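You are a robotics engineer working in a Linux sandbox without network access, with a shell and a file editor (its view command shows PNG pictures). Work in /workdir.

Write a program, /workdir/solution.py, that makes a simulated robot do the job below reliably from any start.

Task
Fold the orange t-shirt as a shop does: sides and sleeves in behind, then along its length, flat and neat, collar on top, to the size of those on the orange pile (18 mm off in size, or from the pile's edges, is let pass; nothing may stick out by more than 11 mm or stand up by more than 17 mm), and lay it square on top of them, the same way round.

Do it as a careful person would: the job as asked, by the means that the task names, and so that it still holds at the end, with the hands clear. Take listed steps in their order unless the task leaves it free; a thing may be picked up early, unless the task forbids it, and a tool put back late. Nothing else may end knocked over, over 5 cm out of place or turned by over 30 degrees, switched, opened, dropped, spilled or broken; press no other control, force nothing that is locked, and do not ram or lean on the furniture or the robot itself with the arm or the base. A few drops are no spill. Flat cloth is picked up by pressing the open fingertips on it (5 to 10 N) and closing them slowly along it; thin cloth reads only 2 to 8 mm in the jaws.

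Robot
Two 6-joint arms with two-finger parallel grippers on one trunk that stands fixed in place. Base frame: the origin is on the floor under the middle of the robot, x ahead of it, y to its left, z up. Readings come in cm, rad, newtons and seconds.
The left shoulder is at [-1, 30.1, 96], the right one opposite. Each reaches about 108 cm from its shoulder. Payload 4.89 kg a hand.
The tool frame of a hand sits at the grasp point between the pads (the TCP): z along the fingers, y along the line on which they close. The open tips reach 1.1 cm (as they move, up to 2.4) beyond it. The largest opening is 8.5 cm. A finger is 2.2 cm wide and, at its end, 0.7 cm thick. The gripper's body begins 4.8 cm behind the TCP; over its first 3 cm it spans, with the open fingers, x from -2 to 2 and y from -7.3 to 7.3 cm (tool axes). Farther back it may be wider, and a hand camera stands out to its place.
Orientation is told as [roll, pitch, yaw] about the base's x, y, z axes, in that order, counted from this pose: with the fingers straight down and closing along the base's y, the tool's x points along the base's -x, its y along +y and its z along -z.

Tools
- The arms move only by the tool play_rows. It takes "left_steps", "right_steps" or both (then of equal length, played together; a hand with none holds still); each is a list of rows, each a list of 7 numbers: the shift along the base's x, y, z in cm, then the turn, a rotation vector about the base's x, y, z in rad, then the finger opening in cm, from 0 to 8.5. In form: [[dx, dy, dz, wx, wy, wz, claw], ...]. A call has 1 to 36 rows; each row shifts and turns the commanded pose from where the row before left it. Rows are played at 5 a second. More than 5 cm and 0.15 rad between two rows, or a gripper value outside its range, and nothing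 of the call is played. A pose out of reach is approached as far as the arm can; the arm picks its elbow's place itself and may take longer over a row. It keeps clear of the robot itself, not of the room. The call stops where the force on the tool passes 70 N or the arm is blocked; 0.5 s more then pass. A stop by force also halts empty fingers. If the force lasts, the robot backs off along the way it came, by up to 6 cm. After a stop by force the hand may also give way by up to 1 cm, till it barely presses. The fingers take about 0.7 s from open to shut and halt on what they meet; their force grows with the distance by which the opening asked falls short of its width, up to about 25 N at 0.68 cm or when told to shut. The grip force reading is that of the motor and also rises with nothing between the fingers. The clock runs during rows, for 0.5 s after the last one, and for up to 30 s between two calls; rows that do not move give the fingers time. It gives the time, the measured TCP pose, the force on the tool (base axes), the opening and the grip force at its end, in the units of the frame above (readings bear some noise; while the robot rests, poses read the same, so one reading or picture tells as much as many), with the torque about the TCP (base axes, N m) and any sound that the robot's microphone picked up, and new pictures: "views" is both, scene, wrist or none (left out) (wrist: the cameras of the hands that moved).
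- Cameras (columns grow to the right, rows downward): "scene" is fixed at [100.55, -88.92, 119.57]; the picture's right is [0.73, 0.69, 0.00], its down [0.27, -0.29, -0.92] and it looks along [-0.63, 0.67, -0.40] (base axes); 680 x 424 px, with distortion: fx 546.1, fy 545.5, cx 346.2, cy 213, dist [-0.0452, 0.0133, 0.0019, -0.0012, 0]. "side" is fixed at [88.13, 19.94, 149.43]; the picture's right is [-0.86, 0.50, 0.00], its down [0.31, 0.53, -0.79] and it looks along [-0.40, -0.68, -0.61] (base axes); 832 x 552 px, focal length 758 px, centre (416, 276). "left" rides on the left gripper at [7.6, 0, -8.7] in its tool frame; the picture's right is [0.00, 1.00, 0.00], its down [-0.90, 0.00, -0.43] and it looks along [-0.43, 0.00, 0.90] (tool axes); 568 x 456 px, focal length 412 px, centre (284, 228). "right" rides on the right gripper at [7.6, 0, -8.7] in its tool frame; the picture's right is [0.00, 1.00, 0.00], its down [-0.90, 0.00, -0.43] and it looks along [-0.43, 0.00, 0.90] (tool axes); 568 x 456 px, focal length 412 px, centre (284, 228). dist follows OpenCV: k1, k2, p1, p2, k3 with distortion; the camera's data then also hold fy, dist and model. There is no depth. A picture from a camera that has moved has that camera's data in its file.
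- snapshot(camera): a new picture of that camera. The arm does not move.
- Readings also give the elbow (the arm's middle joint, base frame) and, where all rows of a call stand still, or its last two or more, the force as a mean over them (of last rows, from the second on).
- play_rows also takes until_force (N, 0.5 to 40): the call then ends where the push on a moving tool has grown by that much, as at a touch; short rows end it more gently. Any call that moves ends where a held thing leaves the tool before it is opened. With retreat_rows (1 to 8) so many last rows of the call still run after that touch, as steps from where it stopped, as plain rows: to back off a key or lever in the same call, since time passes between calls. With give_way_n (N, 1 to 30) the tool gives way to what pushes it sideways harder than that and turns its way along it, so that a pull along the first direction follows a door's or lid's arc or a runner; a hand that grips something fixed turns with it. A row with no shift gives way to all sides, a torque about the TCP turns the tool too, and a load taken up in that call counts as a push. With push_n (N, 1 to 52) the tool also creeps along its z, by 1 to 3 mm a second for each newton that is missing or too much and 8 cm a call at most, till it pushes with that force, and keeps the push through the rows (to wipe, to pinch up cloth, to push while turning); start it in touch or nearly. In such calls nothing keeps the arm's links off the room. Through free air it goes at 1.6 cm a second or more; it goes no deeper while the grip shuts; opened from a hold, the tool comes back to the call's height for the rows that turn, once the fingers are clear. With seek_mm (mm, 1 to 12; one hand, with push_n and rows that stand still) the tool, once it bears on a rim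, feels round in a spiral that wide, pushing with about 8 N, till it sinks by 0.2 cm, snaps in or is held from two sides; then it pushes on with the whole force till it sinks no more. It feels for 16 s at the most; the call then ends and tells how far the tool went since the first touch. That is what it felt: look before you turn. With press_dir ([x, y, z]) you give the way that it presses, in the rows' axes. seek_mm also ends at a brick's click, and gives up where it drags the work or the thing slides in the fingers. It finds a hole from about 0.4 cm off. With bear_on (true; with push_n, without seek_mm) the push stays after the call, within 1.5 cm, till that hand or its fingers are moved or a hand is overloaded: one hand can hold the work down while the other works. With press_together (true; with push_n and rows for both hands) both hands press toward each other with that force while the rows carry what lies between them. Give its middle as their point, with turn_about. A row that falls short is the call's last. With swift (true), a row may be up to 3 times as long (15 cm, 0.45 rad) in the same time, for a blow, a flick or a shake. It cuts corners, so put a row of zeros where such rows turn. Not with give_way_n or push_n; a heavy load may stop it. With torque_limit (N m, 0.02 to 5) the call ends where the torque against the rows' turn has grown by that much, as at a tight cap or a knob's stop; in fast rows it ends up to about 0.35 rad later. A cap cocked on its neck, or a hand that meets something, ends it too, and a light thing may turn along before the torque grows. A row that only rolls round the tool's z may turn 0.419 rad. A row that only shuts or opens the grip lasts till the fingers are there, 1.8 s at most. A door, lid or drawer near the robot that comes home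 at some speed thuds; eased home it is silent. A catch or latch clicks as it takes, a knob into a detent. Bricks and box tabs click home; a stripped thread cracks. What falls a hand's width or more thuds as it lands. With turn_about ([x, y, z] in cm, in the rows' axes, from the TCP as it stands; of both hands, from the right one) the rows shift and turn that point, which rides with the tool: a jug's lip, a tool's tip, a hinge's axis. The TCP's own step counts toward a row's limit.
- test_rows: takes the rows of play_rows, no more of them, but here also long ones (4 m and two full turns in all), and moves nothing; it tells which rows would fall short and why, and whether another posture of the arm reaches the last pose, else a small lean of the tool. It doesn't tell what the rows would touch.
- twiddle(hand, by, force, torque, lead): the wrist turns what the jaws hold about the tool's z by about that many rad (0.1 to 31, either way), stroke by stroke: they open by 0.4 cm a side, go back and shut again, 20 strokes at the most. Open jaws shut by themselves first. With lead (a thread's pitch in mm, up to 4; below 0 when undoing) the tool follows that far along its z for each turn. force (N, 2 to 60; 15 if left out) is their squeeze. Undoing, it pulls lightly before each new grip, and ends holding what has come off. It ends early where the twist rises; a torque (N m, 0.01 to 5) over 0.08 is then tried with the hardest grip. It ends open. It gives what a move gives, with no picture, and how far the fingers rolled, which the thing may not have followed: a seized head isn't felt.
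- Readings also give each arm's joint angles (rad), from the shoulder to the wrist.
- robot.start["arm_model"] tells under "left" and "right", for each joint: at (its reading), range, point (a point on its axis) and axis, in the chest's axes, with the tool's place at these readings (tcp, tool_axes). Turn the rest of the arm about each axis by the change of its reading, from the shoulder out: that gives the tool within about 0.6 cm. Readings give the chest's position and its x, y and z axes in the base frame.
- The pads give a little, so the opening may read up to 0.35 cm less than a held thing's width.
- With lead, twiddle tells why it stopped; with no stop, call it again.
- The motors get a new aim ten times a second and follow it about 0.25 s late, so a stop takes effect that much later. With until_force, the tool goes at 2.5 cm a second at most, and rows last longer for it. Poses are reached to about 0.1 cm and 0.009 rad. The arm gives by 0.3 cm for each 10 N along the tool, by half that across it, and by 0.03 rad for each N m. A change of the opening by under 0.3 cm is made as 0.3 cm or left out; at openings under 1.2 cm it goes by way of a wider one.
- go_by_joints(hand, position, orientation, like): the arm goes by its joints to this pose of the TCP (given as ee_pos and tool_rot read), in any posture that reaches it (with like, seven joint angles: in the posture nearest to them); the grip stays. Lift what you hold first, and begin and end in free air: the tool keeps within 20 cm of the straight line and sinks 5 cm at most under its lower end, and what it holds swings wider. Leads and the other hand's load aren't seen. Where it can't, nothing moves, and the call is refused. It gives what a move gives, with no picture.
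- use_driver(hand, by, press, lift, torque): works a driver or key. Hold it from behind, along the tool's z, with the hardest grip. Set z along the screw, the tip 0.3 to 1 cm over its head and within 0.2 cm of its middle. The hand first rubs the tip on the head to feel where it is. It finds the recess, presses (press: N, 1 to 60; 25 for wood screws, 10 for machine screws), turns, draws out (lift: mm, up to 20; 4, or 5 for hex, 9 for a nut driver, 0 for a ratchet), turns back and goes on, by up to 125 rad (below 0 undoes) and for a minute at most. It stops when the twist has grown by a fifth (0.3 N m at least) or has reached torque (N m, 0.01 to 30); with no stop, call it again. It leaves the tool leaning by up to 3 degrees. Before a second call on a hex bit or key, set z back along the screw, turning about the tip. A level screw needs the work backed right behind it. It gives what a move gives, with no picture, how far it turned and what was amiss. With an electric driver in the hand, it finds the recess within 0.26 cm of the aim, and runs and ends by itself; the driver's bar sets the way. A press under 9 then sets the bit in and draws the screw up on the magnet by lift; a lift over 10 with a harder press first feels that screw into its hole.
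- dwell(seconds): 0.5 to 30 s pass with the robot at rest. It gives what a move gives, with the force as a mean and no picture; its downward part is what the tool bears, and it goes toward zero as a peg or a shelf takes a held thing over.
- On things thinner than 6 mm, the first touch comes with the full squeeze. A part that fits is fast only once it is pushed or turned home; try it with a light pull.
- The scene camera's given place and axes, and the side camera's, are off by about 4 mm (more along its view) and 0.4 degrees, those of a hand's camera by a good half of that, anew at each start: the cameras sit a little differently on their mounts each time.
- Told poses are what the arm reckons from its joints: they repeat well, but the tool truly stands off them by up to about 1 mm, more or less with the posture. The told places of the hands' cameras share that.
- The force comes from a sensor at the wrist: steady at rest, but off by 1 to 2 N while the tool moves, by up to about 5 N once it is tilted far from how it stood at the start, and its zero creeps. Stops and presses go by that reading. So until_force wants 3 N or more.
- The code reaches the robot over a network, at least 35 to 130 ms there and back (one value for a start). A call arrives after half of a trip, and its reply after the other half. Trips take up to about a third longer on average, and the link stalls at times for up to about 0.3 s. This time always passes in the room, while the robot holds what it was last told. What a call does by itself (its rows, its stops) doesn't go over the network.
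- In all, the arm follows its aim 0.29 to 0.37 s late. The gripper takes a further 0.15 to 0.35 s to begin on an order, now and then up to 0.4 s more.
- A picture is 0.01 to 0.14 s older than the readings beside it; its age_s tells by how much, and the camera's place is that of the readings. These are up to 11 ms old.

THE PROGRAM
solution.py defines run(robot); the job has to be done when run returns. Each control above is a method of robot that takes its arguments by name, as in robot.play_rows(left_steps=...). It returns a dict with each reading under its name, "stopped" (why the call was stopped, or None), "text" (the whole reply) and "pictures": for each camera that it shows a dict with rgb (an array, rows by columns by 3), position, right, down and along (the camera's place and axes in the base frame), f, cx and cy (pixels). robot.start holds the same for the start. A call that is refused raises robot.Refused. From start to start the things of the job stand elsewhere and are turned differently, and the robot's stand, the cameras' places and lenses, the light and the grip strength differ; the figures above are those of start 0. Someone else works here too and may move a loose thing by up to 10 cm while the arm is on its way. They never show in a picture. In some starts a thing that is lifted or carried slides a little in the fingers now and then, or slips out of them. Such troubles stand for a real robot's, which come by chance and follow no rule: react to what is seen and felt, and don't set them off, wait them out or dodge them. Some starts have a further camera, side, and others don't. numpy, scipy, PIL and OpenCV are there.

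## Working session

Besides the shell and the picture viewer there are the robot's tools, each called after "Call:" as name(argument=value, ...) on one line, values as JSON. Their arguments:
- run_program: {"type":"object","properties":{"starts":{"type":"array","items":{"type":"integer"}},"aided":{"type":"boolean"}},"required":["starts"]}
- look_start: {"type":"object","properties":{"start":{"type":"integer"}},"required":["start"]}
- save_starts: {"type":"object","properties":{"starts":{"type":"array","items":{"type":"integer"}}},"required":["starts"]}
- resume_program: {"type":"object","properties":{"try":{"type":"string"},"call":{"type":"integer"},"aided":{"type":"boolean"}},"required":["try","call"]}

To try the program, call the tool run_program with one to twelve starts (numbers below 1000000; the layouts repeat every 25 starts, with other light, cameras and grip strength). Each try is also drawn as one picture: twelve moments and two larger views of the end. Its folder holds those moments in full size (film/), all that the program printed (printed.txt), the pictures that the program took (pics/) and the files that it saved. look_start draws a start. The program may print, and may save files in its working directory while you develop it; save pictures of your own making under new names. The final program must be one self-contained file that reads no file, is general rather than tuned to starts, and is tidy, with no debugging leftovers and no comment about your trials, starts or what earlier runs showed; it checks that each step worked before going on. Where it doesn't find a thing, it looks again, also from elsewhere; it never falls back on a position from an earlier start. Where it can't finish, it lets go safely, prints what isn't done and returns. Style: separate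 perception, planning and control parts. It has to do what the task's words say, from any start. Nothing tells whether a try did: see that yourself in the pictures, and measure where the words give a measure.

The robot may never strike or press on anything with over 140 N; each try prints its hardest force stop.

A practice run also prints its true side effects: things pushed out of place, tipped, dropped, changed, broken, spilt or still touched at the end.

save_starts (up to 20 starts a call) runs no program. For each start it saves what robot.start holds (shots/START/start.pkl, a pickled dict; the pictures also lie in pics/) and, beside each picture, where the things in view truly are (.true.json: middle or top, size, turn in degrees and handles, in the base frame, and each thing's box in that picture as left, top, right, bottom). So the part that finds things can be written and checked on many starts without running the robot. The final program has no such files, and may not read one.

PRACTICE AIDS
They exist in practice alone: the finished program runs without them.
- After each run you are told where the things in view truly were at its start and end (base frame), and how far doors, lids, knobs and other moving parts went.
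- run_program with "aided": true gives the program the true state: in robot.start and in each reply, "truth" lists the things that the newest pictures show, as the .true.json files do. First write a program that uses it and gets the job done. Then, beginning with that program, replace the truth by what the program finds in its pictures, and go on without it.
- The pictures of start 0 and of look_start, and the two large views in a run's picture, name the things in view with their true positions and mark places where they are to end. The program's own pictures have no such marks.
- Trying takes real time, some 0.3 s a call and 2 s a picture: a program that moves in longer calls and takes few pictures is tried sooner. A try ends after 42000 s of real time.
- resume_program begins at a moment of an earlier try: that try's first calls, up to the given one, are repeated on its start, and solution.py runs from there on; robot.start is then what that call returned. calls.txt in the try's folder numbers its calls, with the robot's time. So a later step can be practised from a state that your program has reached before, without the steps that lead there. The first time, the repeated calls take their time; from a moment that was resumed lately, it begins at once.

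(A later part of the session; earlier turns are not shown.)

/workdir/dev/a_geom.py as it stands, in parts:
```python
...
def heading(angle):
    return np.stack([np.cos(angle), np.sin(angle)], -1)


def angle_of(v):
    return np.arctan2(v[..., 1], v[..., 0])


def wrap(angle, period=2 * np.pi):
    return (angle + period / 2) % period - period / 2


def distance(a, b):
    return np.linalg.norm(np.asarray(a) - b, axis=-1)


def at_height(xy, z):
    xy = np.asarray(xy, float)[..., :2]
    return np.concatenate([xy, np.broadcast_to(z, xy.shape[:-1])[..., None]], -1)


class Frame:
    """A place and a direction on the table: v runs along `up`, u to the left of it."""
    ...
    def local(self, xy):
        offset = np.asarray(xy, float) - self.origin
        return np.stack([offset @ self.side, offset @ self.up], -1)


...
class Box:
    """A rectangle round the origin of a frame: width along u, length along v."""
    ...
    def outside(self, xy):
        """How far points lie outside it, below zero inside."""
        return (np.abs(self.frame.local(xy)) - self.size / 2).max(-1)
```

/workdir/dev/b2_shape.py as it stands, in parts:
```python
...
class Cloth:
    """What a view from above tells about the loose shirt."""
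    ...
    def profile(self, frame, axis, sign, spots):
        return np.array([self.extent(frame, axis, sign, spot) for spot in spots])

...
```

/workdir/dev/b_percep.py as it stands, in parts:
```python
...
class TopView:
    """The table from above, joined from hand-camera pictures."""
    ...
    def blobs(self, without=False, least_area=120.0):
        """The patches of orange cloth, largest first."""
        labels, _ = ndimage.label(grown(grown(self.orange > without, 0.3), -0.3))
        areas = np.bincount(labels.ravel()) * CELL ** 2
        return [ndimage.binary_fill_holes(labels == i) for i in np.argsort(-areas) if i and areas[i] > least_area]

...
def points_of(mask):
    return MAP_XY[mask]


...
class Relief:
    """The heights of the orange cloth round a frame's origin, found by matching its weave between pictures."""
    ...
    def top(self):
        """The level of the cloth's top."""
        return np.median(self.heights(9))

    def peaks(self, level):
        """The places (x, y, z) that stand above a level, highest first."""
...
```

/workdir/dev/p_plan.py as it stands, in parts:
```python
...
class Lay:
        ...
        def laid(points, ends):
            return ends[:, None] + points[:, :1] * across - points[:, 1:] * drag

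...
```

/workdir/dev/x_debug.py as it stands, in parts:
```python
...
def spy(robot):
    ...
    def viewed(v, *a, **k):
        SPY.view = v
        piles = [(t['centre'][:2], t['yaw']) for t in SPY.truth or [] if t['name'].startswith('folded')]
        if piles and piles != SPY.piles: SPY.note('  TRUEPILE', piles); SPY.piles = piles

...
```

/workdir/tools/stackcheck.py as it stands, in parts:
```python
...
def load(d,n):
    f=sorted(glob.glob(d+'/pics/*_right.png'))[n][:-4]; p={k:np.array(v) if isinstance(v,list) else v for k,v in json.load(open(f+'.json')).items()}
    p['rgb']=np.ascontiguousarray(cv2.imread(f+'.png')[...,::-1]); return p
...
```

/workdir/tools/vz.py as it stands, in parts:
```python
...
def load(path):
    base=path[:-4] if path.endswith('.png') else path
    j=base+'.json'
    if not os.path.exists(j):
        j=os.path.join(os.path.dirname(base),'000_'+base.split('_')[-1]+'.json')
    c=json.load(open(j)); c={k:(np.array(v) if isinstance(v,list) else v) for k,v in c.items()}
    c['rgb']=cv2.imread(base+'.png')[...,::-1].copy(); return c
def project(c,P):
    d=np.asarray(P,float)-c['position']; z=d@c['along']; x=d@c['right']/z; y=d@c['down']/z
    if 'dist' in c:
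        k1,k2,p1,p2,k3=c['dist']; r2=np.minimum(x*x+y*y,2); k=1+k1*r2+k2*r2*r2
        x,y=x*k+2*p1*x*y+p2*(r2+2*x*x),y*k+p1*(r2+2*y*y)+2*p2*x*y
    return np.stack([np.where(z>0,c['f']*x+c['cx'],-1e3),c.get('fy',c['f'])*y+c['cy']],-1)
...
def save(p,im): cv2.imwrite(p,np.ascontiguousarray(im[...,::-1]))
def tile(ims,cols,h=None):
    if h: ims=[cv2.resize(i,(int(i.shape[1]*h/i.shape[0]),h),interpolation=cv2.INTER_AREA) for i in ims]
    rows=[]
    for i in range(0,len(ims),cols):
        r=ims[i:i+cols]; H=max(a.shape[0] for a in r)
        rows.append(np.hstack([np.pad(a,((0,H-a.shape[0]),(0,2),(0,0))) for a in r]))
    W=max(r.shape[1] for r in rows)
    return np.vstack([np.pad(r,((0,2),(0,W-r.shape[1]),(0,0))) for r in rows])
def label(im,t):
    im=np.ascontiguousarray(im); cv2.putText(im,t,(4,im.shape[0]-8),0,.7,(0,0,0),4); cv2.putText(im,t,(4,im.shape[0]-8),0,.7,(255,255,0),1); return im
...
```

Call:
run_program(starts=[312,306,300,301,302,303,304,305,307,308,309,310], aided=false)

```text
start 312: the program ran to its end; ended at 519 s after 270 calls; force stops 0; side effects: none; picture: runs/047_start312/film.png
truly, at the start (base frame, cm): orange t-shirt middle [78.1, 22.9, 77.5], its own corners (two of the hem, then the upper outer ends) [[70.5, 20.3, 74.2], [76.9, 24.8, 74.1], [83.3, 14.3, 74.1], [69.8, 27.4, 74.3]], the middle of its top edge [88.7, 21.5, 74.2], 17% lying open; folded orange t-shirt middle [80.7, -10.3, 77.1], turned -65.0 degrees; folded orange t-shirt middle [81.5, -9.4, 75.0], turned -67.0 degrees
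truly, at the end (base frame, cm): orange t-shirt middle [79.6, -11.4, 79.2], its own corners (two of the hem, then the upper outer ends) [[86.5, -2.9, 78.9], [90.2, -10.4, 79.1], [80.0, -11.5, 79.0], [83.7, -13.6, 79.5]], the middle of its top edge [92.4, -7.0, 79.0], 30% lying open
The shirt lies folded on the pile.

start 306: the program ran to its end; ended at 484 s after 217 calls; force stops 0; side effects: none; picture: runs/047_start306/film.png
truly, at the start (base frame, cm): orange t-shirt middle [77.6, 9.5, 77.5], its own corners (two of the hem, then the upper outer ends) [[69.8, 7.4, 74.2], [76.5, 11.6, 74.1], [82.3, 0.7, 74.1], [69.5, 14.5, 74.3]], the middle of its top edge [88.0, 7.5, 74.2], 17% lying open; folded orange t-shirt middle [82.5, -29.9, 77.1], turned -84.0 degrees
truly, at the end (base frame, cm): orange t-shirt middle [81.3, -30.8, 79.2], its own corners (two of the hem, then the upper outer ends) [[90.4, -24.3, 79.0], [91.2, -31.4, 79.2], [83.6, -25.2, 79.5], [83.1, -35.1, 79.0]], the middle of its top edge [93.3, -28.4, 78.3], 28% lying open
The shirt lies folded on the pile.

start 300: the program ran to its end; ended at 543 s after 263 calls; force stops 0; side effects: none; picture: runs/047_start300/film.png
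truly, at the start (base frame, cm): orange t-shirt middle [75.2, -42.0, 77.5], its own corners (two of the hem, then the upper outer ends) [[67.1, -41.8, 74.2], [74.6, -39.8, 74.1], [77.1, -51.8, 74.1], [68.9, -34.9, 74.3]], the middle of its top edge [84.6, -47.0, 74.2], 17% lying open
truly, at the end (base frame, cm): orange t-shirt middle [76.1, -78.9, 79.2], its own corners (two of the hem, then the upper outer ends) [[84.8, -72.7, 79.0], [87.1, -78.5, 79.6], [76.1, -71.7, 79.8], [79.4, -81.3, 78.8]], the middle of its top edge [87.3, -74.7, 78.3], 28% lying open
The shirt lies folded on the pile.

start 301: the program ran to its end; ended at 488 s after 222 calls; force stops 1, the hardest at 70 N; side effects: none; picture: runs/047_start301/film.png
truly, at the start (base frame, cm): orange t-shirt middle [61.3, 6.3, 77.5], its own corners (two of the hem, then the upper outer ends) [[53.9, 9.4, 74.2], [61.6, 8.5, 74.1], [59.4, -3.6, 74.1], [58.1, 15.2, 74.3]], the middle of its top edge [68.2, -1.8, 74.2], 17% lying open; folded orange t-shirt middle [59.0, -34.4, 77.1], turned -112.0 degrees; folded orange t-shirt middle [60.0, -34.1, 75.0], turned -115.0 degrees
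truly, at the end (base frame, cm): orange t-shirt middle [58.3, -34.1, 79.2], its own corners (two of the hem, then the upper outer ends) [[70.9, -34.5, 78.4], [64.9, -44.7, 79.3], [61.8, -33.3, 78.6], [56.7, -39.5, 79.5]], the middle of its top edge [69.7, -39.1, 78.3], 30% lying open; folded orange t-shirt middle [59.0, -34.4, 77.1], turned -112.0 degrees
The shirt lies folded on the pile.

start 302: the program ran to its end; ended at 1017 s after 444 calls; force stops 1, the hardest at 70 N; side effects: none; picture: runs/047_start302/film.png
truly, at the start (base frame, cm): orange t-shirt middle [52.3, 17.0, 77.5], its own corners (two of the hem, then the upper outer ends) [[44.3, 16.1, 74.2], [51.5, 19.1, 74.1], [55.5, 7.5, 74.1], [45.2, 23.2, 74.3]], the middle of its top edge [62.3, 13.3, 74.2], 17% lying open; folded orange t-shirt middle [55.5, -30.7, 77.1], turned -73.0 degrees; folded orange t-shirt middle [56.5, -29.4, 75.0], turned -75.0 degrees
truly, at the end (base frame, cm): orange t-shirt middle [55.1, -30.8, 79.2], its own corners (two of the hem, then the upper outer ends) [[65.0, -21.7, 79.1], [67.1, -31.0, 78.9], [56.5, -24.6, 79.1], [58.4, -35.2, 79.7]], the middle of its top edge [66.7, -28.6, 78.8], 28% lying open; folded orange t-shirt middle [55.5, -30.7, 77.1], turned -73.0 degrees
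Attempt 1 fell short: the size is wrong.
The shirt lies folded on the pile.

start 303: the program ran to its end; ended at 440 s after 204 calls; force stops 0; side effects: none; picture: runs/047_start303/film.png
truly, at the start (base frame, cm): orange t-shirt middle [63.6, -10.2, 77.5], its own corners (two of the hem, then the upper outer ends) [[55.7, -8.2, 74.2], [63.6, -7.9, 74.1], [63.2, -20.2, 74.1], [59.1, -1.9, 74.3]], the middle of its top edge [71.6, -17.2, 74.2], 17% lying open; folded orange t-shirt middle [57.2, -37.0, 77.1], turned -99.0 degrees; folded orange t-shirt middle [58.2, -37.4, 75.0], turned -101.0 degrees
truly, at the end (base frame, cm): orange t-shirt middle [56.4, -36.6, 79.2], its own corners (two of the hem, then the upper outer ends) [[68.3, -34.1, 79.0], [65.2, -43.5, 79.1], [58.3, -33.5, 78.7], [57.8, -42.7, 79.5]], the middle of its top edge [68.2, -39.1, 78.3], 28% lying open; folded orange t-shirt middle [57.2, -37.0, 77.1], turned -99.0 degrees
The shirt lies folded on the pile.

start 304: the program ran to its end; ended at 732 s after 331 calls; force stops 0; side effects: none; picture: runs/047_start304/film.png
truly, at the start (base frame, cm): orange t-shirt middle [57.4, -4.6, 77.5], its own corners (two of the hem, then the upper outer ends) [[49.4, -3.3, 74.2], [57.1, -2.3, 74.1], [58.0, -14.6, 74.1], [52.1, 3.3, 74.3]], the middle of its top edge [66.1, -10.7, 74.2], 17% lying open; folded orange t-shirt middle [49.4, -38.6, 77.1], turned -85.0 degrees; folded orange t-shirt middle [50.7, -37.8, 75.0], turned -88.0 degrees
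truly, at the end (base frame, cm): orange t-shirt middle [48.5, -38.6, 79.1], its own corners (two of the hem, then the upper outer ends) [[59.6, -33.4, 78.7], [59.6, -43.8, 79.1], [49.7, -37.9, 78.7], [48.9, -42.4, 79.5]], the middle of its top edge [60.8, -38.0, 78.4], 31% lying open; folded orange t-shirt middle [49.5, -38.6, 77.1], turned -85.0 degrees; folded orange t-shirt middle [50.7, -37.8, 75.0], turned -88.0 degrees
The shirt lies folded on the pile.

start 305: the program ran to its end; ended at 470 s after 213 calls; force stops 0; side effects: none; picture: runs/047_start305/film.png
truly, at the start (base frame, cm): orange t-shirt middle [53.8, 8.0, 77.5], its own corners (two of the hem, then the upper outer ends) [[45.8, 8.1, 74.2], [53.3, 10.2, 74.1], [55.9, -1.8, 74.1], [47.5, 15.0, 74.3]], the middle of its top edge [63.3, 3.1, 74.2], 17% lying open; folded orange t-shirt middle [49.9, -28.7, 77.1], turned -80.0 degrees; folded orange t-shirt middle [51.1, -27.5, 75.0], turned -83.0 degrees
truly, at the end (base frame, cm): orange t-shirt middle [49.2, -29.3, 79.2], its own corners (two of the hem, then the upper outer ends) [[61.5, -24.0, 79.3], [62.4, -32.5, 79.2], [44.5, -27.8, 79.4], [51.0, -31.7, 79.7]], the middle of its top edge [60.7, -29.7, 79.2], 27% lying open; folded orange t-shirt middle [49.9, -28.7, 77.1], turned -80.0 degrees; folded orange t-shirt middle [51.1, -27.5, 75.0], turned -83.0 degrees
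The shirt lies folded on the pile.

start 307: the program ran to its end; ended at 1200 s after 558 calls; force stops 0; side effects: none; picture: runs/047_start307/film.png
truly, at the start (base frame, cm): orange t-shirt middle [52.0, 10.2, 77.5], its own corners (two of the hem, then the upper outer ends) [[44.8, 13.8, 74.2], [52.5, 12.4, 74.1], [49.6, 0.5, 74.1], [49.4, 19.3, 74.3]], the middle of its top edge [58.4, 1.7, 74.2], 18% lying open; folded orange t-shirt middle [50.9, -16.0, 77.1], turned -117.0 degrees; folded orange t-shirt middle [51.9, -15.5, 75.0], turned -120.0 degrees
truly, at the end (base frame, cm): orange t-shirt middle [51.2, -15.2, 79.3], its own corners (two of the hem, then the upper outer ends) [[63.7, -18.3, 79.1], [59.5, -24.1, 79.8], [57.4, -12.3, 79.8], [47.7, -13.8, 79.0]], the middle of its top edge [60.3, -22.1, 79.5], 27% lying open; folded orange t-shirt middle [50.9, -15.9, 77.1], turned -117.0 degrees; folded orange t-shirt middle [51.9, -15.5, 75.0], turned -120.0 degrees
Attempt 1 fell short: it sticks out.
The shirt lies folded on the pile.

start 308: the program ran to its end; ended at 423 s after 200 calls; force stops 0; side effects: none; picture: runs/047_start308/film.png
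truly, at the start (base frame, cm): orange t-shirt middle [53.0, 13.8, 77.5], its own corners (two of the hem, then the upper outer ends) [[45.4, 10.9, 74.2], [51.7, 15.7, 74.1], [58.5, 5.4, 74.1], [44.5, 18.0, 74.3]], the middle of its top edge [63.6, 12.7, 74.2], 17% lying open; folded orange t-shirt middle [41.6, -20.6, 77.1], turned -92.0 degrees; folded orange t-shirt middle [42.5, -20.5, 75.0], turned -95.0 degrees
truly, at the end (base frame, cm): orange t-shirt middle [41.0, -20.8, 79.1], its own corners (two of the hem, then the upper outer ends) [[51.9, -18.4, 79.2], [52.5, -27.5, 78.9], [40.5, -18.3, 79.1], [42.7, -24.4, 79.8]], the middle of its top edge [52.2, -22.1, 78.8], 28% lying open; folded orange t-shirt middle [41.7, -20.6, 77.1], turned -92.0 degrees; folded orange t-shirt middle [42.6, -20.5, 75.0], turned -95.0 degrees
The shirt lies folded on the pile.

start 309: the program ran to its end; ended at 446 s after 203 calls; force stops 0; side effects: none; picture: runs/047_start309/film.png
truly, at the start (base frame, cm): orange t-shirt middle [61.1, 13.0, 77.5], its own corners (two of the hem, then the upper outer ends) [[53.0, 13.3, 74.2], [60.6, 15.3, 74.1], [62.9, 3.2, 74.1], [54.9, 20.2, 74.3]], the middle of its top edge [70.4, 8.0, 74.2], 17% lying open; folded orange t-shirt middle [65.1, -18.1, 77.1], turned -109.0 degrees; folded orange t-shirt middle [66.1, -18.0, 75.0], turned -111.0 degrees
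truly, at the end (base frame, cm): orange t-shirt middle [64.0, -18.0, 79.3], its own corners (two of the hem, then the upper outer ends) [[73.4, -16.5, 79.6], [72.6, -28.1, 78.8], [66.6, -15.5, 79.1], [64.3, -20.4, 79.9]], the middle of its top edge [74.7, -20.9, 78.6], 29% lying open
The shirt lies folded on the pile.

start 310: the program ran to its end; ended at 994 s after 419 calls; force stops 0; side effects: none; picture: runs/047_start310/film.png
truly, at the start (base frame, cm): orange t-shirt middle [60.8, 2.9, 77.5], its own corners (two of the hem, then the upper outer ends) [[52.8, 2.2, 74.2], [60.0, 5.1, 74.1], [63.9, -6.6, 74.1], [53.8, 9.3, 74.3]], the middle of its top edge [70.7, -0.9, 74.2], 17% lying open; folded orange t-shirt middle [58.0, -24.1, 77.1], turned -68.0 degrees; folded orange t-shirt middle [58.8, -23.1, 75.0], turned -70.0 degrees
truly, at the end (base frame, cm): orange t-shirt middle [57.4, -24.4, 79.2], its own corners (two of the hem, then the upper outer ends) [[66.3, -17.1, 79.2], [70.3, -26.0, 79.0], [57.9, -20.5, 78.7], [60.8, -27.8, 79.2]], the middle of its top edge [67.2, -19.7, 80.1], 29% lying open; folded orange t-shirt middle [58.0, -24.1, 77.1], turned -68.0 degrees
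Attempt 1 fell short: the shirt would not lie flat.
The shirt lies folded on the pile.
```

```bash
cd /workdir; ls runs/047_start312 runs/047_start312/film; ls runs/047_start312/pics | tail -14; cat runs/047_start312/pics/$(ls runs/047_start312/pics | grep json | tail -1); cat tools/sel.py tools/zoom.py
```

```text
runs/047_start312:
calls.txt
film
film.png
pics
printed.txt
solution.py

runs/047_start312/film:
00_0s.png
01_29s.png
02_48s.png
03_80s.png
04_116s.png
05_151s.png
06_182s.png
07_237s.png
08_300s.png
09_374s.png
10_438s.png
11_519s.png
290_right.json
290_right.png
292_right.json
292_right.png
300_right.json
300_right.png
303_right.json
303_right.png
305_right.json
305_right.png
307_right.json
307_right.png
309_right.json
309_right.png
{"position": [65.83, -10.8, 124.63], "right": [0.0011, 1.0, -0.0068], "down": [0.9481, 0.0012, 0.3179], "along": [0.3179, -0.0068, -0.9481], "f": 411.9, "cx": 284.0, "cy": 228.0, "age_s": 0.113}import sys; sys.path.insert(0,'tools')
from vz import *
# usage: sel.py cols height files...  : crops round the shirt
cols,h=int(sys.argv[1]),int(sys.argv[2]); ims=[]
for f in sys.argv[3:]:
    im=cv2.imread(f)[...,::-1]
    if im.shape[:2]==(448,832):
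        r_,g_=im[...,0].astype(int),im[...,1].astype(int); m=(r_-g_>0.25*(r_+g_))&(r_>40)
        n,lab,st,ce=cv2.connectedComponentsWithStats(m.astype(np.uint8))
        ok=[i for i in range(1,n) if st[i,4]>2500]
        i=min(ok,key=lambda i:ce[i,0]); c=int(np.clip(st[i,0]+st[i,2]/2-130,0,832-260)); r=int(np.clip(st[i,1]+st[i,3]/2-130,0,448-260))
        im=cv2.resize(im[r:r+260,c:c+260],None,fx=2,fy=2,interpolation=cv2.INTER_CUBIC)
    ims.append(label(im,f.split('/')[1][:3]+' '+f.split('/')[1][9:]+' '+os.path.basename(f)[3:-4]))
save('view/m.jpg',tile(ims,cols,h))
import sys; sys.path.insert(0,'tools')
from vz import *
cols,h=int(sys.argv[1]),int(sys.argv[2]); ims=[]
for f in sys.argv[3:]:
    im=cv2.imread(f)[...,::-1]
    r_,g_=im[...,0].astype(int),im[...,1].astype(int); m=(r_-g_>0.25*(r_+g_))&(r_>40)
    n,lab,st,ce=cv2.connectedComponentsWithStats(m.astype(np.uint8))
    i=min([i for i in range(1,n) if st[i,4]>2500],key=lambda i:ce[i,0]); c=int(np.clip(st[i,0]+st[i,2]/2-75,0,832-150)); r=int(np.clip(st[i,1]+st[i,3]/2-75,0,448-150))
    ims.append(label(cv2.resize(im[r:r+150,c:c+150],None,fx=3,fy=3,interpolation=cv2.INTER_CUBIC),f.split('/')[1][:3]+' '+f.split('/')[1][9:]+' '+os.path.basename(f)[3:-4]))
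save('view/m.jpg',tile(ims,cols,h))
```

View /workdir/runs/047_start312/film.png

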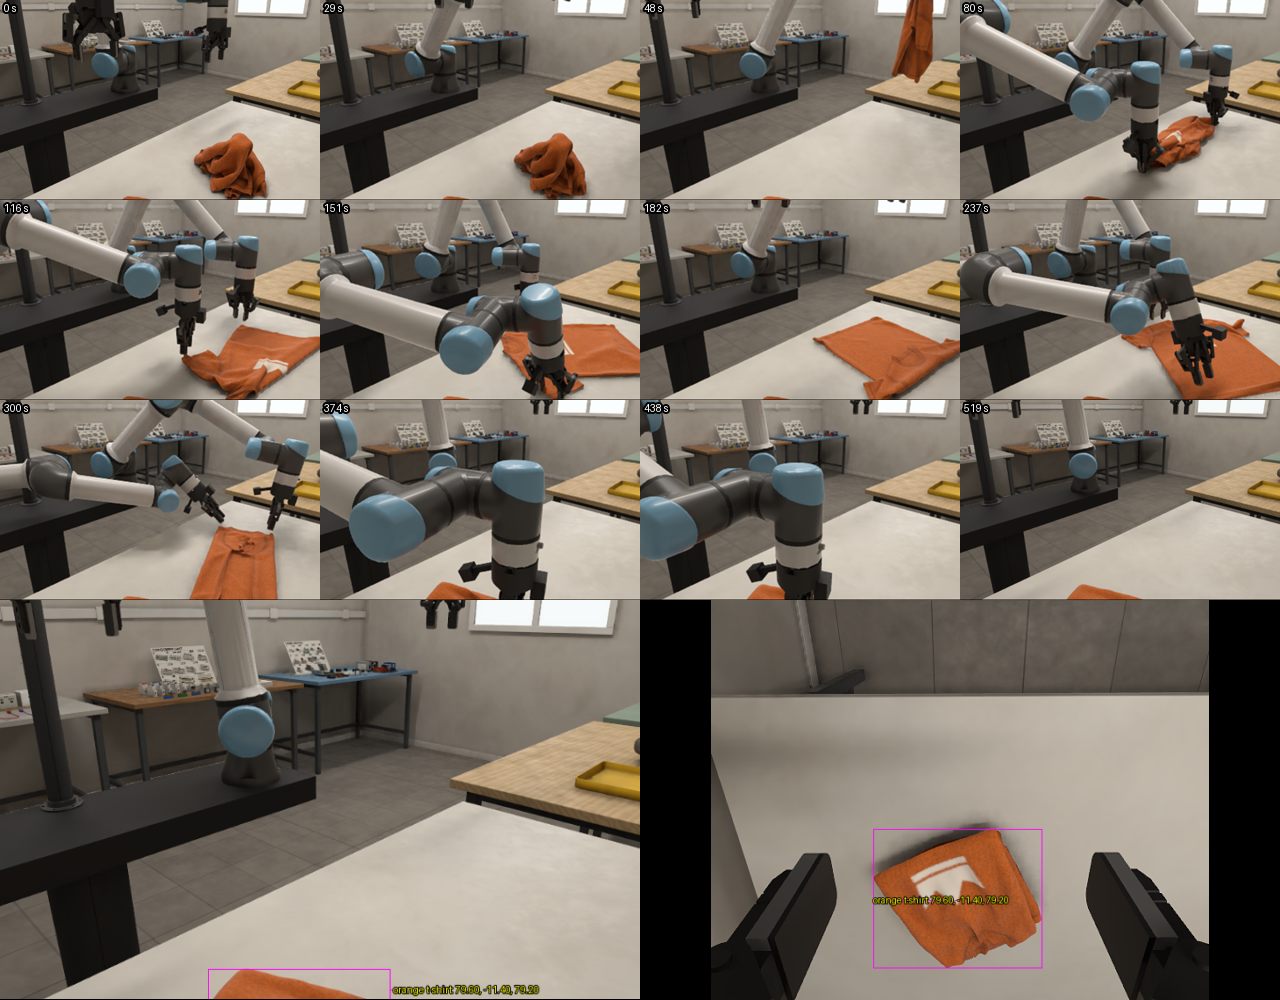

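```bash
cd /workdir && cat > tools/measure.py <<'EOF'
"""Measures the end state of runs from their last pictures against the true pile (by layout)."""
import sys,glob,json,os,re; sys.path.insert(0,'/workdir'); sys.path.insert(0,'tools')
import numpy as np, cv2, solution as S
from vz import *
def true_pile(k):
    for f in sorted(glob.glob('shots/*/pics/*.true.json')+glob.glob('shots/*/*.true.json')):
        if int(f.split('/')[1])%25!=k: continue
        t=json.load(open(f)); t=t if isinstance(t,list) else t.get('things',[])
        p=[a for a in t if a['name'].startswith('folded') and a['centre'][2]>76]
        if p: return p[0]['centre'][:2],p[0]['yaw']
    for f in sorted(glob.glob('runs/*/log.txt')):
        if int(f.split('/')[1].split('start')[1].split('_')[0])%25!=k: continue
        for l in open(f):
            if 'TRUEPILE' in l: return eval(l.split('TRUEPILE')[1])[0]
def pic(f):
    d=json.load(open(f[:-4]+'.json')); d={k:np.array(v) if isinstance(v,list) else v for k,v in d.items()}
    d['rgb']=np.ascontiguousarray(cv2.imread(f)[...,::-1]); return d
ims=[]
for run in sys.argv[1:]:
    n=int(run.split('start')[1].strip('/')); c,yaw=true_pile(n%25)
    box=S.Box(S.Frame(c,S.heading(np.radians(yaw+90))),np.array([21.5,24.4]))
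    P=[pic(f) for f in sorted(glob.glob(run+'/pics/*_right.png'),key=lambda f:int(os.path.basename(f).split('_')[0]))[-9:]]
    i=max(i for i in range(len(P)-2) if P[i]['position'][1]-P[i+2]['position'][1]>12)
    r=S.Relief(P[i:i+3],box.frame,74.1,84.1)
    v=S.TopView(P[-1:],79.4); b=min(v.blobs(),key=lambda b:S.distance(S.points_of(b),c).min()); cl=S.Cloth(v,b)
    own=cl.box(box.frame.up); sp=np.arange(-8,8.1,1)
    med=[np.median(sg*cl.profile(box.frame,ax,sg,sp))-box.size[ax]/2 for ax in (0,1) for sg in (1,-1)]
    loc=box.frame.local(cl.points); mx=[(sg*loc[:,ax]).max()-box.size[ax]/2 for ax in (0,1) for sg in (1,-1)]
    pk=r.peaks(r.top()+.3)
    print(n,'size',own.size.round(1),'turn',round(np.degrees(S.wrap(S.angle_of(own.frame.up)-S.angle_of(box.frame.up))),1),'edges(L,R,collar,fold) median',np.round(med,1),'max',np.round(mx,1),'own stick',round(own.outside(cl.points).max(),1),'top',round(r.top(),1),'peak',round(pk[0][2],1) if pk else None)
    rgb=r.laid([p['rgb'] for p in P[-1:]*3],79.6)[0] if False else cv2.remap(P[-1]['rgb'],S.project(P[-1],S.at_height(r.xy,79.4)),None,cv2.INTER_CUBIC)
    paint=(cv2.applyColorMap(np.clip((r.z-78)/4.5*255,0,255).astype(np.uint8),cv2.COLORMAP_TURBO)*r.known[...,None])[...,::-1]
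    out=[]
    for a in (rgb,paint):
        a=np.ascontiguousarray(a.swapaxes(0,1)[::-1,::-1]); h=(box.size/2/r.STEP).round().astype(int)
        cv2.rectangle(a,(143-h[0],143-h[1]),(143+h[0],143+h[1]),(0,255,255),1); out.append(a[16:-16,24:-24])
    ims.append(label(np.hstack(out),str(n)))
save('view/m.jpg',tile(ims,3,330))
EOF
python3 tools/measure.py runs/047_start*
```

```text
Traceback (most recent call last):
  File "/workdir/tools/measure.py", line 20, in <module>
    n=int(run.split('start')[1].strip('/')); c,yaw=true_pile(n%25)
                                                   ~~~~~~~~~^^^^^^
  File "/workdir/tools/measure.py", line 12, in true_pile
    if int(f.split('/')[1].split('start')[1].split('_')[0])%25!=k: continue
       ~~~^^^^^^^^^^^^^^^^^^^^^^^^^^^^^^^^^^^^^^^^^^^^^^^^^
ValueError: invalid literal for int() with base 10: 'M'
```

```bash
cd /workdir && ls shots | head -30 | tr '\n' ' '; ls shots/0 shots/0/pics; head -c 900 shots/1/pics/000_right.true.json; sed -i "s#glob.glob('runs/\*/log.txt')#glob.glob('runs/0[0-9][0-9]_start[0-9]*/log.txt')#" tools/measure.py; python3 tools/measure.py runs/047_start*
```

```text
0 1 10 11 12 13 14 15 16 17 18 19 2 20 21 22 23 24 3 4 5 6 7 8 9 shots/0:
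pics
start.pkl

shots/0/pics:
000_left.json
000_left.png
000_left.true.json
000_right.json
000_right.png
000_right.true.json
000_scene.json
000_scene.png
000_scene.true.json
000_side.json
000_side.png
000_side.true.json
{"time_s": 0.0, "things": [{"name": "orange t-shirt", "centre": [61.3, 6.3, 77.5], "corners": [[53.4, 16.3, 74.4], [58.6, -4.7, 74.3], [68.8, -3.2, 74.7], [66.4, 14.0, 75.2]], "top_z": 86.8, "own_corners": [[53.9, 9.4, 74.2], [61.6, 8.5, 74.1], [59.4, -3.6, 74.1], [58.1, 15.2, 74.3]], "lies_open": 0.17, "neck": [68.2, -1.8, 74.2], "box": [490, 0, 568, 190]}, {"name": "folded orange t-shirt", "centre": [59.0, -34.4, 77.1], "size": [21.5, 24.4, 2.1], "yaw": -112.0, "tilt": 0, "foot_top_z": [76.1, 78.1], "box": [0, 0, 262, 219]}, {"name": "folded orange t-shirt", "centre": [60.0, -34.1, 75.0], "size": [21.5, 24.4, 2.1], "yaw": -115.0, "tilt": 0, "foot_top_z": [73.8, 76.2], "box": [182, 0, 273, 219]}]}300 size [20.8 24.4] turn 6.4 edges(L,R,collar,fold) median [ 0.1 -0.6 -0.  -0.7] max [ 0.9  0.4  0.8 -0.1] own stick 0.1 top 80.2 peak 81.0
301 size [21.8 25.4] turn -0.1 edges(L,R,collar,fold) median [-0.   0.3 -0.3 -0.1] max [0.4 0.9 0.9 0.1] own stick 0.5 top 80.2 peak 80.9
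302 size [20.9 24.4] turn 0.9 edges(L,R,collar,fold) median [-0.3 -0.2 -1.  -0.9] max [ 0.1  0.4 -0.2  0. ] own stick 0.8 top 80.1 peak 80.8
303 size [20.7 24.7] turn -1.1 edges(L,R,collar,fold) median [-0.6 -0.3 -0.7  0.2] max [ 0.4 -0.2  0.1  0.3] own stick 0.8 top 80.3 peak 80.9
304 size [23.4 24.6] turn -1.6 edges(L,R,collar,fold) median [ 1.2  0.7 -0.6 -0.5] max [1.4 1.1 0.4 0.1] own stick 0.3 top 80.1 peak 80.9
305 size [20.6 24. ] turn -2.1 edges(L,R,collar,fold) median [-1.1  0.1 -0.4 -0.8] max [ 0.   0.4  0.2 -0.3] own stick 0.6 top 80.3 peak 81.1
306 size [20.8 23.9] turn 2.4 edges(L,R,collar,fold) median [-1.2  0.6 -1.8  0.7] max [-1.1  1.4 -1.   1. ] own stick 0.4 top 80.1 peak 80.9
307 size [20.5 23.9] turn -4.0 edges(L,R,collar,fold) median [-0.3 -0.6 -0.5 -0.7] max [ 0.4  0.2  0.3 -0.4] own stick 0.2 top 80.1 peak 80.8
308 size [21.4 23.9] turn -1.6 edges(L,R,collar,fold) median [-0.6  0.4 -0.8 -0.5] max [-0.1  0.8 -0.2 -0.3] own stick 0.6 top 80.0 peak 80.6
309 size [22.1 24.4] turn 1.8 edges(L,R,collar,fold) median [-0.   0.7 -1.5 -0.4] max [0.1 1.5 0.2 0.4] own stick 0.5 top 80.0 peak 80.6
310 size [21.7 24.3] turn 1.5 edges(L,R,collar,fold) median [ 0.   0.2 -1.2  0. ] max [ 0.3  0.7 -0.1  0.2] own stick 0.5 top 80.3 peak 80.9
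312 size [21.8 25.6] turn 2.0 edges(L,R,collar,fold) median [-0.   0.3 -1.2  1.4] max [ 0.3  0.6 -0.5  1.5] own stick 0.1 top 79.8 peak 80.7
```

View /workdir/view/m.jpg

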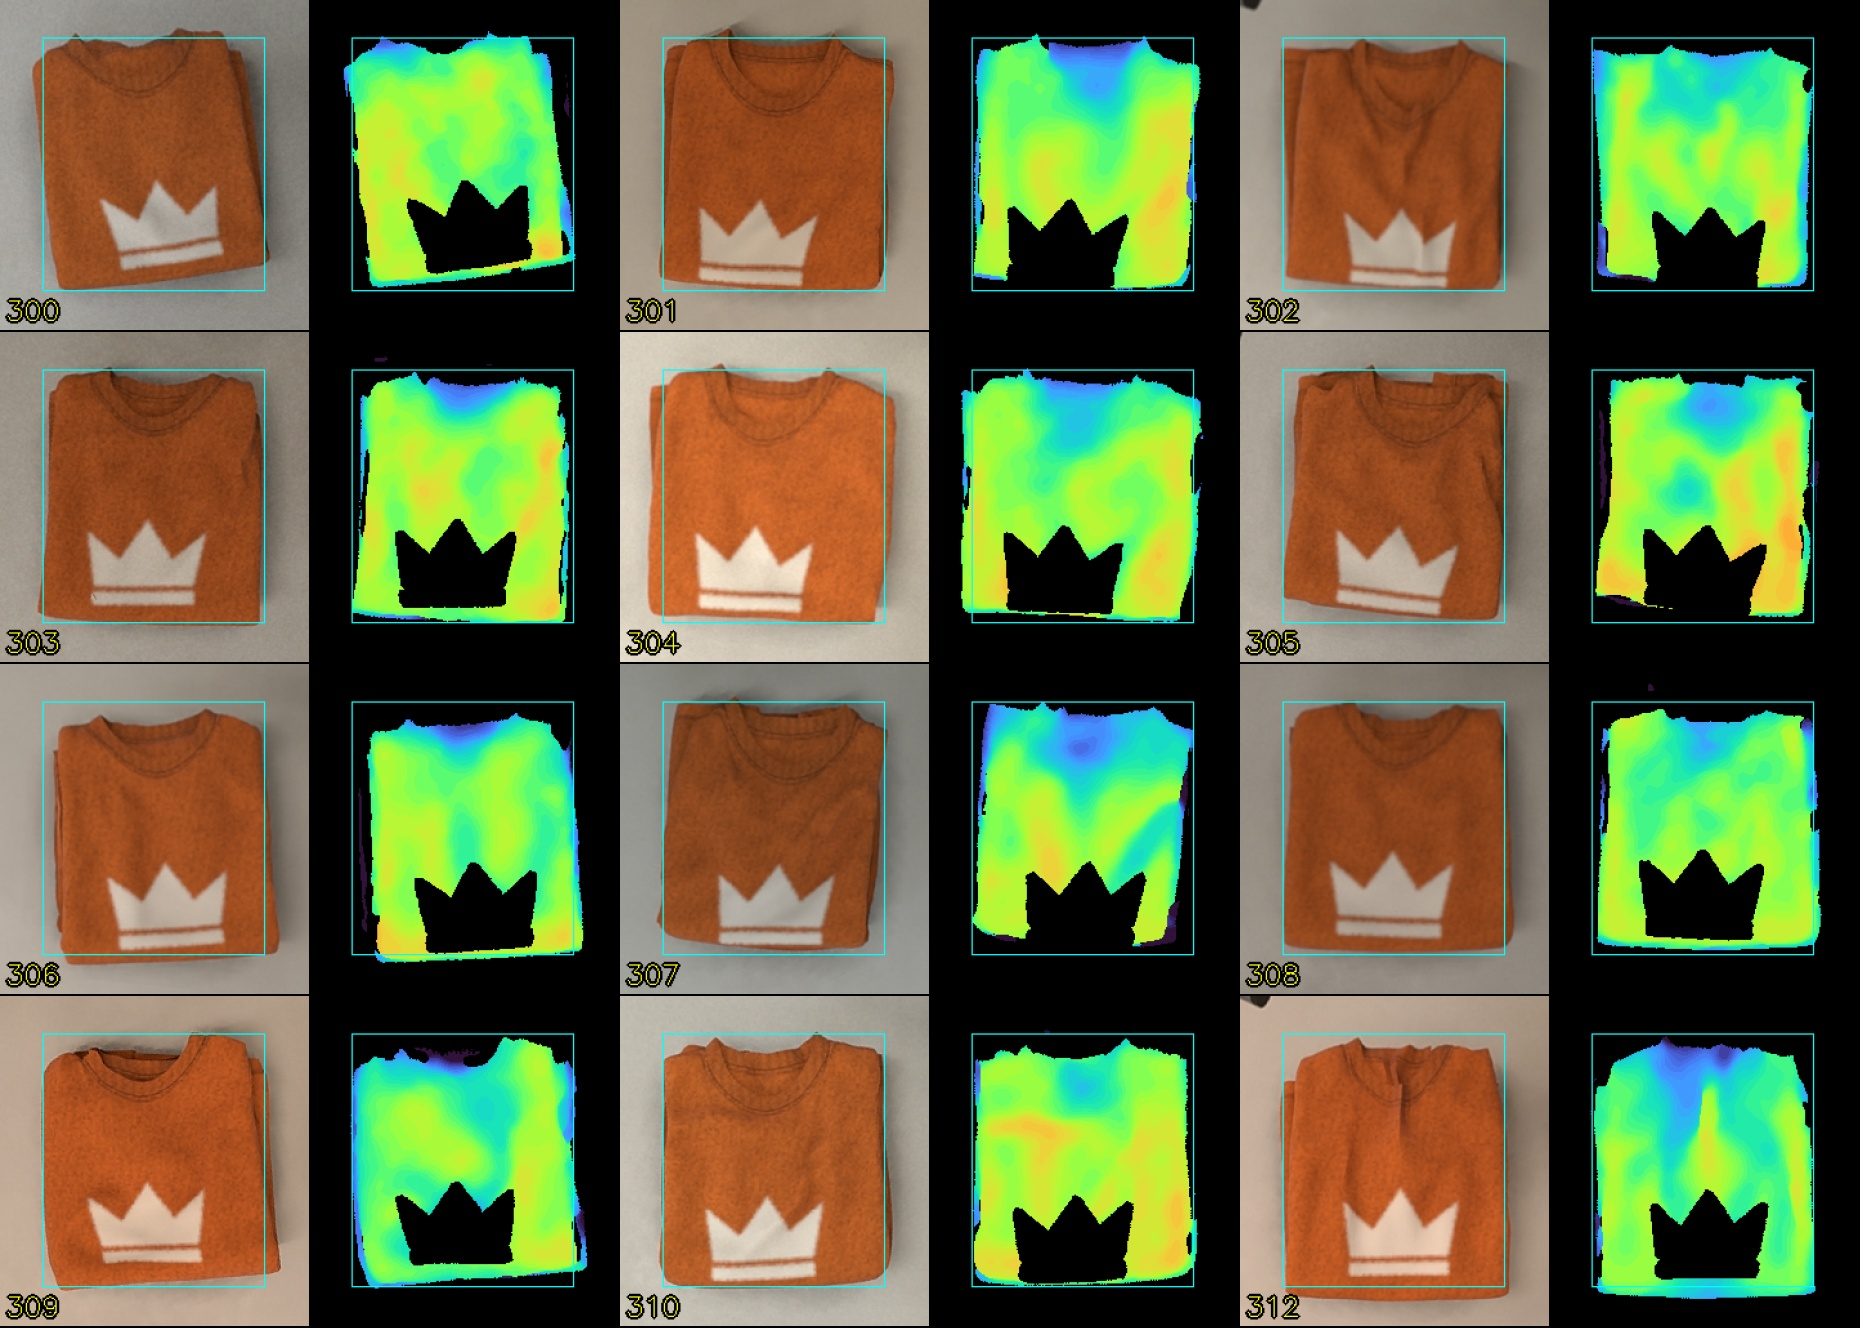

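```bash
cd /workdir && cat > /tmp/cal.py <<'EOF'
import glob,re,numpy as np
rows=[]
for f in sorted(glob.glob('runs/0[34]*_start[0-9]*/log.txt')):
    L=open(f).read().split('\n')
    for i,l in enumerate(L):
        if 'TRUE corners in pile frame' in l and 'BOX' in L[i-5]:
            try:
                C=np.array(eval(l.split('frame')[1].split('neck')[0])); s1,s2,e1,e2=[np.array(eval('['+L[i-k].split('[')[1])) for k in (4,3,2,1)]
            except Exception as e: continue
            if np.abs(s1-10.7).max()>2.5 or np.abs(s2+10.7).max()>2.5: continue
            near=C[np.argsort(C[:,1])[:2]]; far=C[np.argsort(C[:,1])[2:]]
            if np.ptp(near[:,0])<17 or np.ptp(far[:,0])<17: continue
            neck=[float(x) for x in l.split('neck [')[1].split(']')[0].split()]
            rows.append((s1[0]-near[:,0].max(),-s2[0]+near[:,0].min(),s1[-2]-far[:,0].max(),-s2[-2]+far[:,0].min(),-e2[[0,-1]].mean()+near[:,1].mean(),e1[3]-neck[1]))
rows=np.array(rows); print(len(rows),'measured minus true, outward: nearL nearR farL farR fold neck'); print(np.median(rows,0).round(2)); print(np.percentile(rows,[20,80],0).round(2))
EOF
python3 /tmp/cal.py; grep -v -E "s (play_rows|snapshot)$" runs/047_start301/calls.txt runs/047_start302/calls.txt | head; cat runs/047_start301/printed.txt
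```

```text
83 measured minus true, outward: nearL nearR farL farR fold neck
[0.2  0.1  0.2  0.2  0.55 0.  ]
[[-0.1   0.   -0.16  0.    0.3  -0.4 ]
 [ 0.4   0.6   0.8   0.86  0.75  0.5 ]]
The shirt lies folded on the pile.
```

View /workdir/runs/047_start301/film.png

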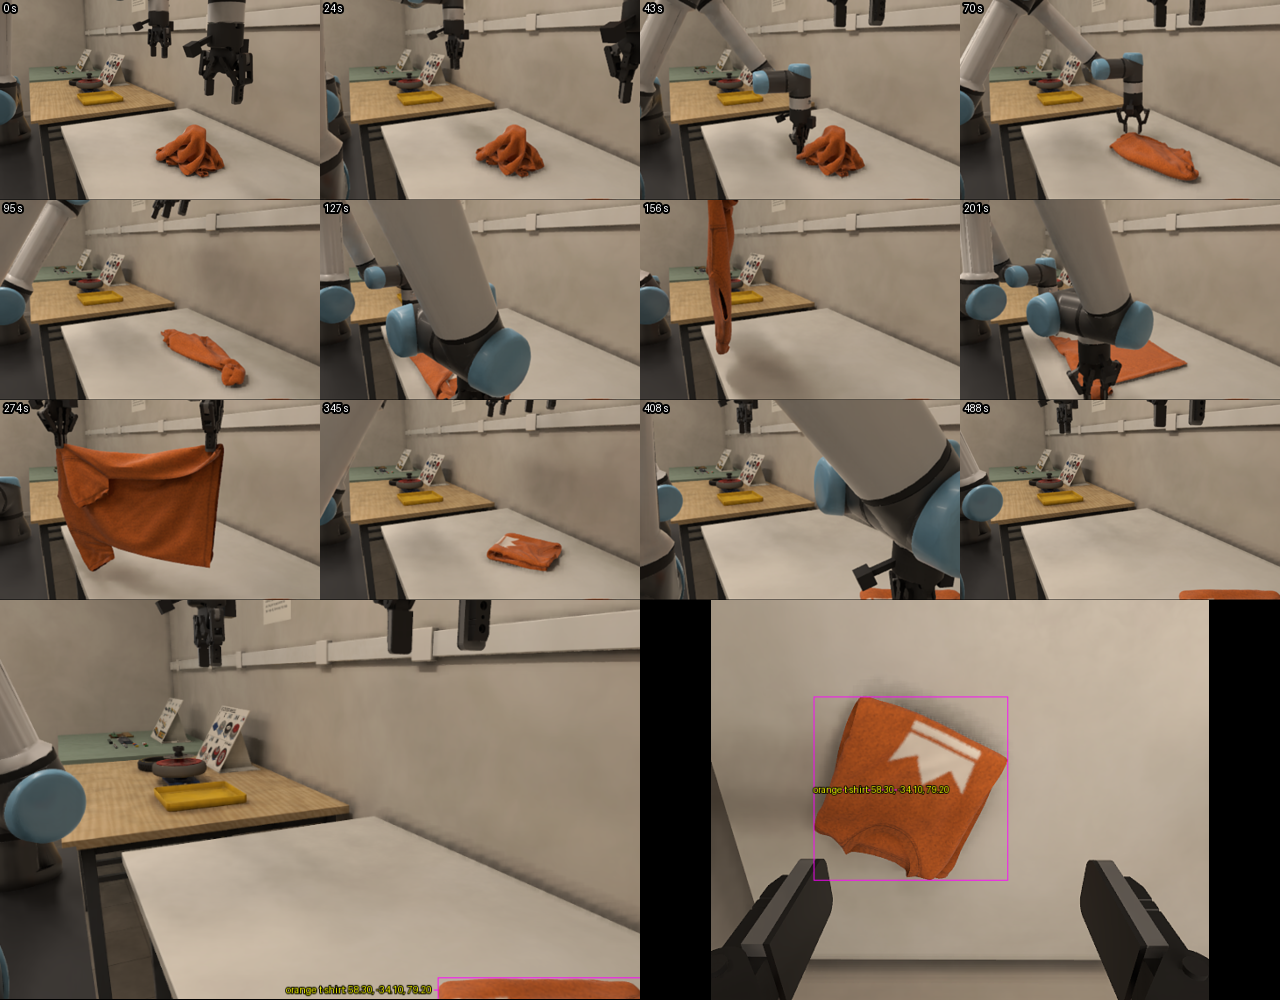

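```bash
cd /workdir && cat > tools/story.py <<'EOF'
"""The looks of a clean run, rebuilt from its pictures; prints call times between them."""
import sys,glob,json,os; sys.path.insert(0,'/workdir'); sys.path.insert(0,'tools')
import numpy as np, cv2, solution as S
from vz import *
def pic(f):
    d=json.load(open(f[:-4]+'.json')); d={k:np.array(v) if isinstance(v,list) else v for k,v in d.items()}
    d['rgb']=np.ascontiguousarray(cv2.imread(f)[...,::-1]); return d
def looks(run):
    calls=[(int(l.split()[0]),float(l.split()[1]),l.split()[3]) for l in open(run+'/calls.txt')]
    fs=sorted([f for f in glob.glob(run+'/pics/*.png') if not os.path.basename(f).startswith('000')],key=lambda f:int(os.path.basename(f).split('_')[0]))
    sn=[c for c in calls if c[2]=='snapshot']; assert len(sn)==len(fs),(len(sn),len(fs))
    i=0; last=0
    while i<len(fs):
        n=4 if 'left' in fs[i] else 1
        yield sn[i+n-1][0],fs[i:i+n],[round(b[1]-a[1],1) for a,b in zip(calls[max(last-1,0):],calls[max(last-1,0)+1:sn[i][0]-1])]
        last=sn[i+n-1][0]; i+=n
if __name__=='__main__':
    run=sys.argv[1]; k=0
    for call,fs,d in looks(run):
        if len(fs)==4:
            k+=1; v=S.TopView([pic(f) for f in fs],74.7); cv2.imwrite(f'{run}/raw{k:02d}_c{call}.png',v.rgb[...,::-1])
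        if len(d)>1 or len(fs)==4: print('look' if len(fs)==4 else 'pile',k,'call',call,len(d),d)
EOF
python3 tools/story.py runs/047_start301; python3 tools/story.py runs/047_start302;  python3 tools/sel.py 8 230 runs/047_start301/raw*.png runs/047_start302/raw*.png
```

```text
look 1 call 6 0 []
pile 1 call 14 7 [3.5, 5.0, 2.3, 3.5, 3.4, 2.1, 2.1]
look 2 call 20 1 [2.6]
look 3 call 35 10 [3.5, 3.1, 2.1, 1.3, 2.3, 5.2, 5.1, 2.5, 2.3, 3.8]
look 4 call 50 10 [2.8, 3.1, 2.4, 1.3, 2.5, 5.3, 5.0, 1.9, 2.3, 4.6]
look 5 call 65 10 [5.4, 2.9, 1.3, 6.7, 4.1, 3.3, 4.1, 2.5, 2.3, 3.7]
look 6 call 79 9 [9.4, 2.2, 1.3, 2.1, 6.3, 5.0, 2.1, 2.3, 4.2]
look 7 call 94 10 [6.3, 2.9, 1.3, 6.3, 4.5, 1.1, 3.9, 1.9, 2.3, 3.7]
look 8 call 108 9 [10.8, 2.1, 1.2, 1.5, 4.9, 4.6, 3.0, 2.3, 4.5]
look 9 call 123 10 [13.7, 2.1, 1.3, 7.5, 4.0, 1.3, 3.9, 2.1, 2.3, 4.7]
look 10 call 136 8 [5.1, 2.1, 1.3, 1.5, 3.1, 7.1, 2.3, 4.7]
look 11 call 149 8 [5.5, 2.1, 1.3, 1.5, 4.0, 1.9, 2.5, 5.0]
pile 11 call 152 2 [2.5, 2.5]
pile 11 call 169 16 [5.2, 2.1, 1.3, 2.6, 3.1, 2.9, 1.7, 2.9, 1.3, 1.7, 6.7, 3.5, 4.5, 2.0, 4.8, 3.0]
pile 11 call 204 28 [3.3, 2.7, 1.9, 1.5, 2.6, 1.9, 1.5, 2.5, 1.9, 1.9, 2.5, 1.9, 2.1, 2.5, 1.9, 2.1, 2.6, 1.9, 1.5, 2.7, 1.9, 1.7, 2.7, 1.9, 1.5, 2.6, 1.9, 2.5]
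pile 11 call 213 4 [4.3, 2.4, 1.9, 2.1]
look 1 call 6 0 []
pile 1 call 14 7 [3.4, 5.1, 2.3, 3.4, 3.5, 2.2, 2.2]
look 2 call 20 1 [2.7]
look 3 call 35 10 [3.5, 3.1, 2.4, 1.4, 2.3, 5.1, 5.2, 2.3, 2.4, 3.7]
look 4 call 50 10 [5.2, 2.3, 1.4, 2.7, 4.2, 2.9, 4.3, 2.6, 2.3, 3.8]
look 5 call 64 9 [11.1, 2.1, 1.4, 2.2, 4.4, 4.8, 6.7, 2.4, 4.1]
look 6 call 79 10 [11.2, 2.2, 1.3, 2.6, 4.7, 2.2, 4.8, 6.7, 2.4, 4.1]
look 7 call 94 10 [14.5, 2.1, 1.4, 7.3, 4.4, 1.3, 4.3, 2.3, 2.4, 4.7]
look 8 call 107 8 [4.9, 2.1, 1.4, 1.5, 3.6, 7.1, 2.4, 4.5]
look 9 call 120 8 [5.6, 2.1, 1.5, 1.6, 3.8, 2.0, 2.5, 5.2]
look 10 call 126 1 [2.4]
look 11 call 141 10 [2.5, 4.2, 2.1, 1.4, 2.7, 5.8, 5.1, 2.2, 2.3, 3.7]
look 12 call 156 10 [2.8, 4.6, 2.1, 1.4, 1.7, 5.2, 5.1, 2.2, 2.3, 3.8]
look 13 call 171 10 [2.8, 4.2, 2.1, 1.5, 2.8, 5.4, 5.2, 2.3, 2.3, 3.8]
look 14 call 186 10 [4.9, 2.1, 1.3, 6.6, 3.6, 2.2, 4.2, 6.8, 2.4, 3.7]
look 15 call 201 10 [3.0, 4.2, 2.1, 1.3, 2.8, 5.2, 5.3, 2.5, 2.4, 4.3]
look 16 call 216 10 [4.2, 2.1, 1.4, 2.0, 4.4, 2.1, 4.1, 2.0, 2.3, 3.8]
look 17 call 231 10 [2.9, 4.3, 2.2, 1.3, 6.5, 6.0, 5.5, 1.8, 2.3, 3.9]
look 18 call 246 10 [4.0, 2.2, 1.3, 6.4, 4.0, 2.5, 4.2, 2.1, 2.3, 3.8]
look 19 call 261 10 [3.0, 3.3, 2.2, 1.3, 2.7, 5.6, 5.3, 2.2, 2.3, 3.9]
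look 20 call 276 10 [4.6, 2.1, 1.4, 2.7, 4.4, 2.8, 4.2, 6.8, 2.3, 3.8]
look 21 call 290 9 [9.9, 2.1, 1.4, 2.7, 6.6, 4.9, 6.8, 2.3, 4.2]
look 22 call 305 10 [5.7, 2.1, 1.4, 6.4, 4.3, 1.2, 4.0, 2.4, 2.3, 3.8]
look 23 call 320 10 [12.6, 2.2, 1.3, 1.5, 4.8, 1.1, 4.8, 2.7, 2.4, 4.1]
look 24 call 335 10 [14.9, 2.1, 1.4, 7.3, 4.3, 1.3, 4.0, 2.1, 2.4, 4.5]
look 25 call 348 8 [4.9, 2.2, 1.3, 1.5, 3.6, 2.3, 2.4, 4.5]
look 26 call 361 8 [5.6, 2.2, 1.3, 2.2, 3.8, 2.0, 2.5, 5.2]
pile 26 call 364 2 [2.9, 2.4]
pile 26 call 375 10 [5.5, 2.1, 1.5, 1.8, 6.7, 3.4, 3.3, 2.2, 4.9, 3.9]
pile 26 call 385 9 [1.2, 2.6, 2.4, 1.3, 6.3, 1.9, 2.6, 2.1, 2.2]
pile 26 call 395 9 [1.2, 3.4, 2.3, 1.4, 2.4, 1.7, 2.8, 2.1, 3.0]
pile 26 call 405 9 [1.3, 2.5, 2.4, 1.4, 2.3, 1.8, 2.7, 2.1, 2.6]
pile 26 call 435 25 [3.7, 2.7, 2.0, 1.9, 2.5, 2.0, 1.7, 2.5, 1.9, 1.5, 2.4, 2.0, 1.7, 2.6, 2.0, 1.5, 2.7, 1.9, 1.8, 2.6, 2.0, 1.5, 2.7, 1.9, 2.5]
```

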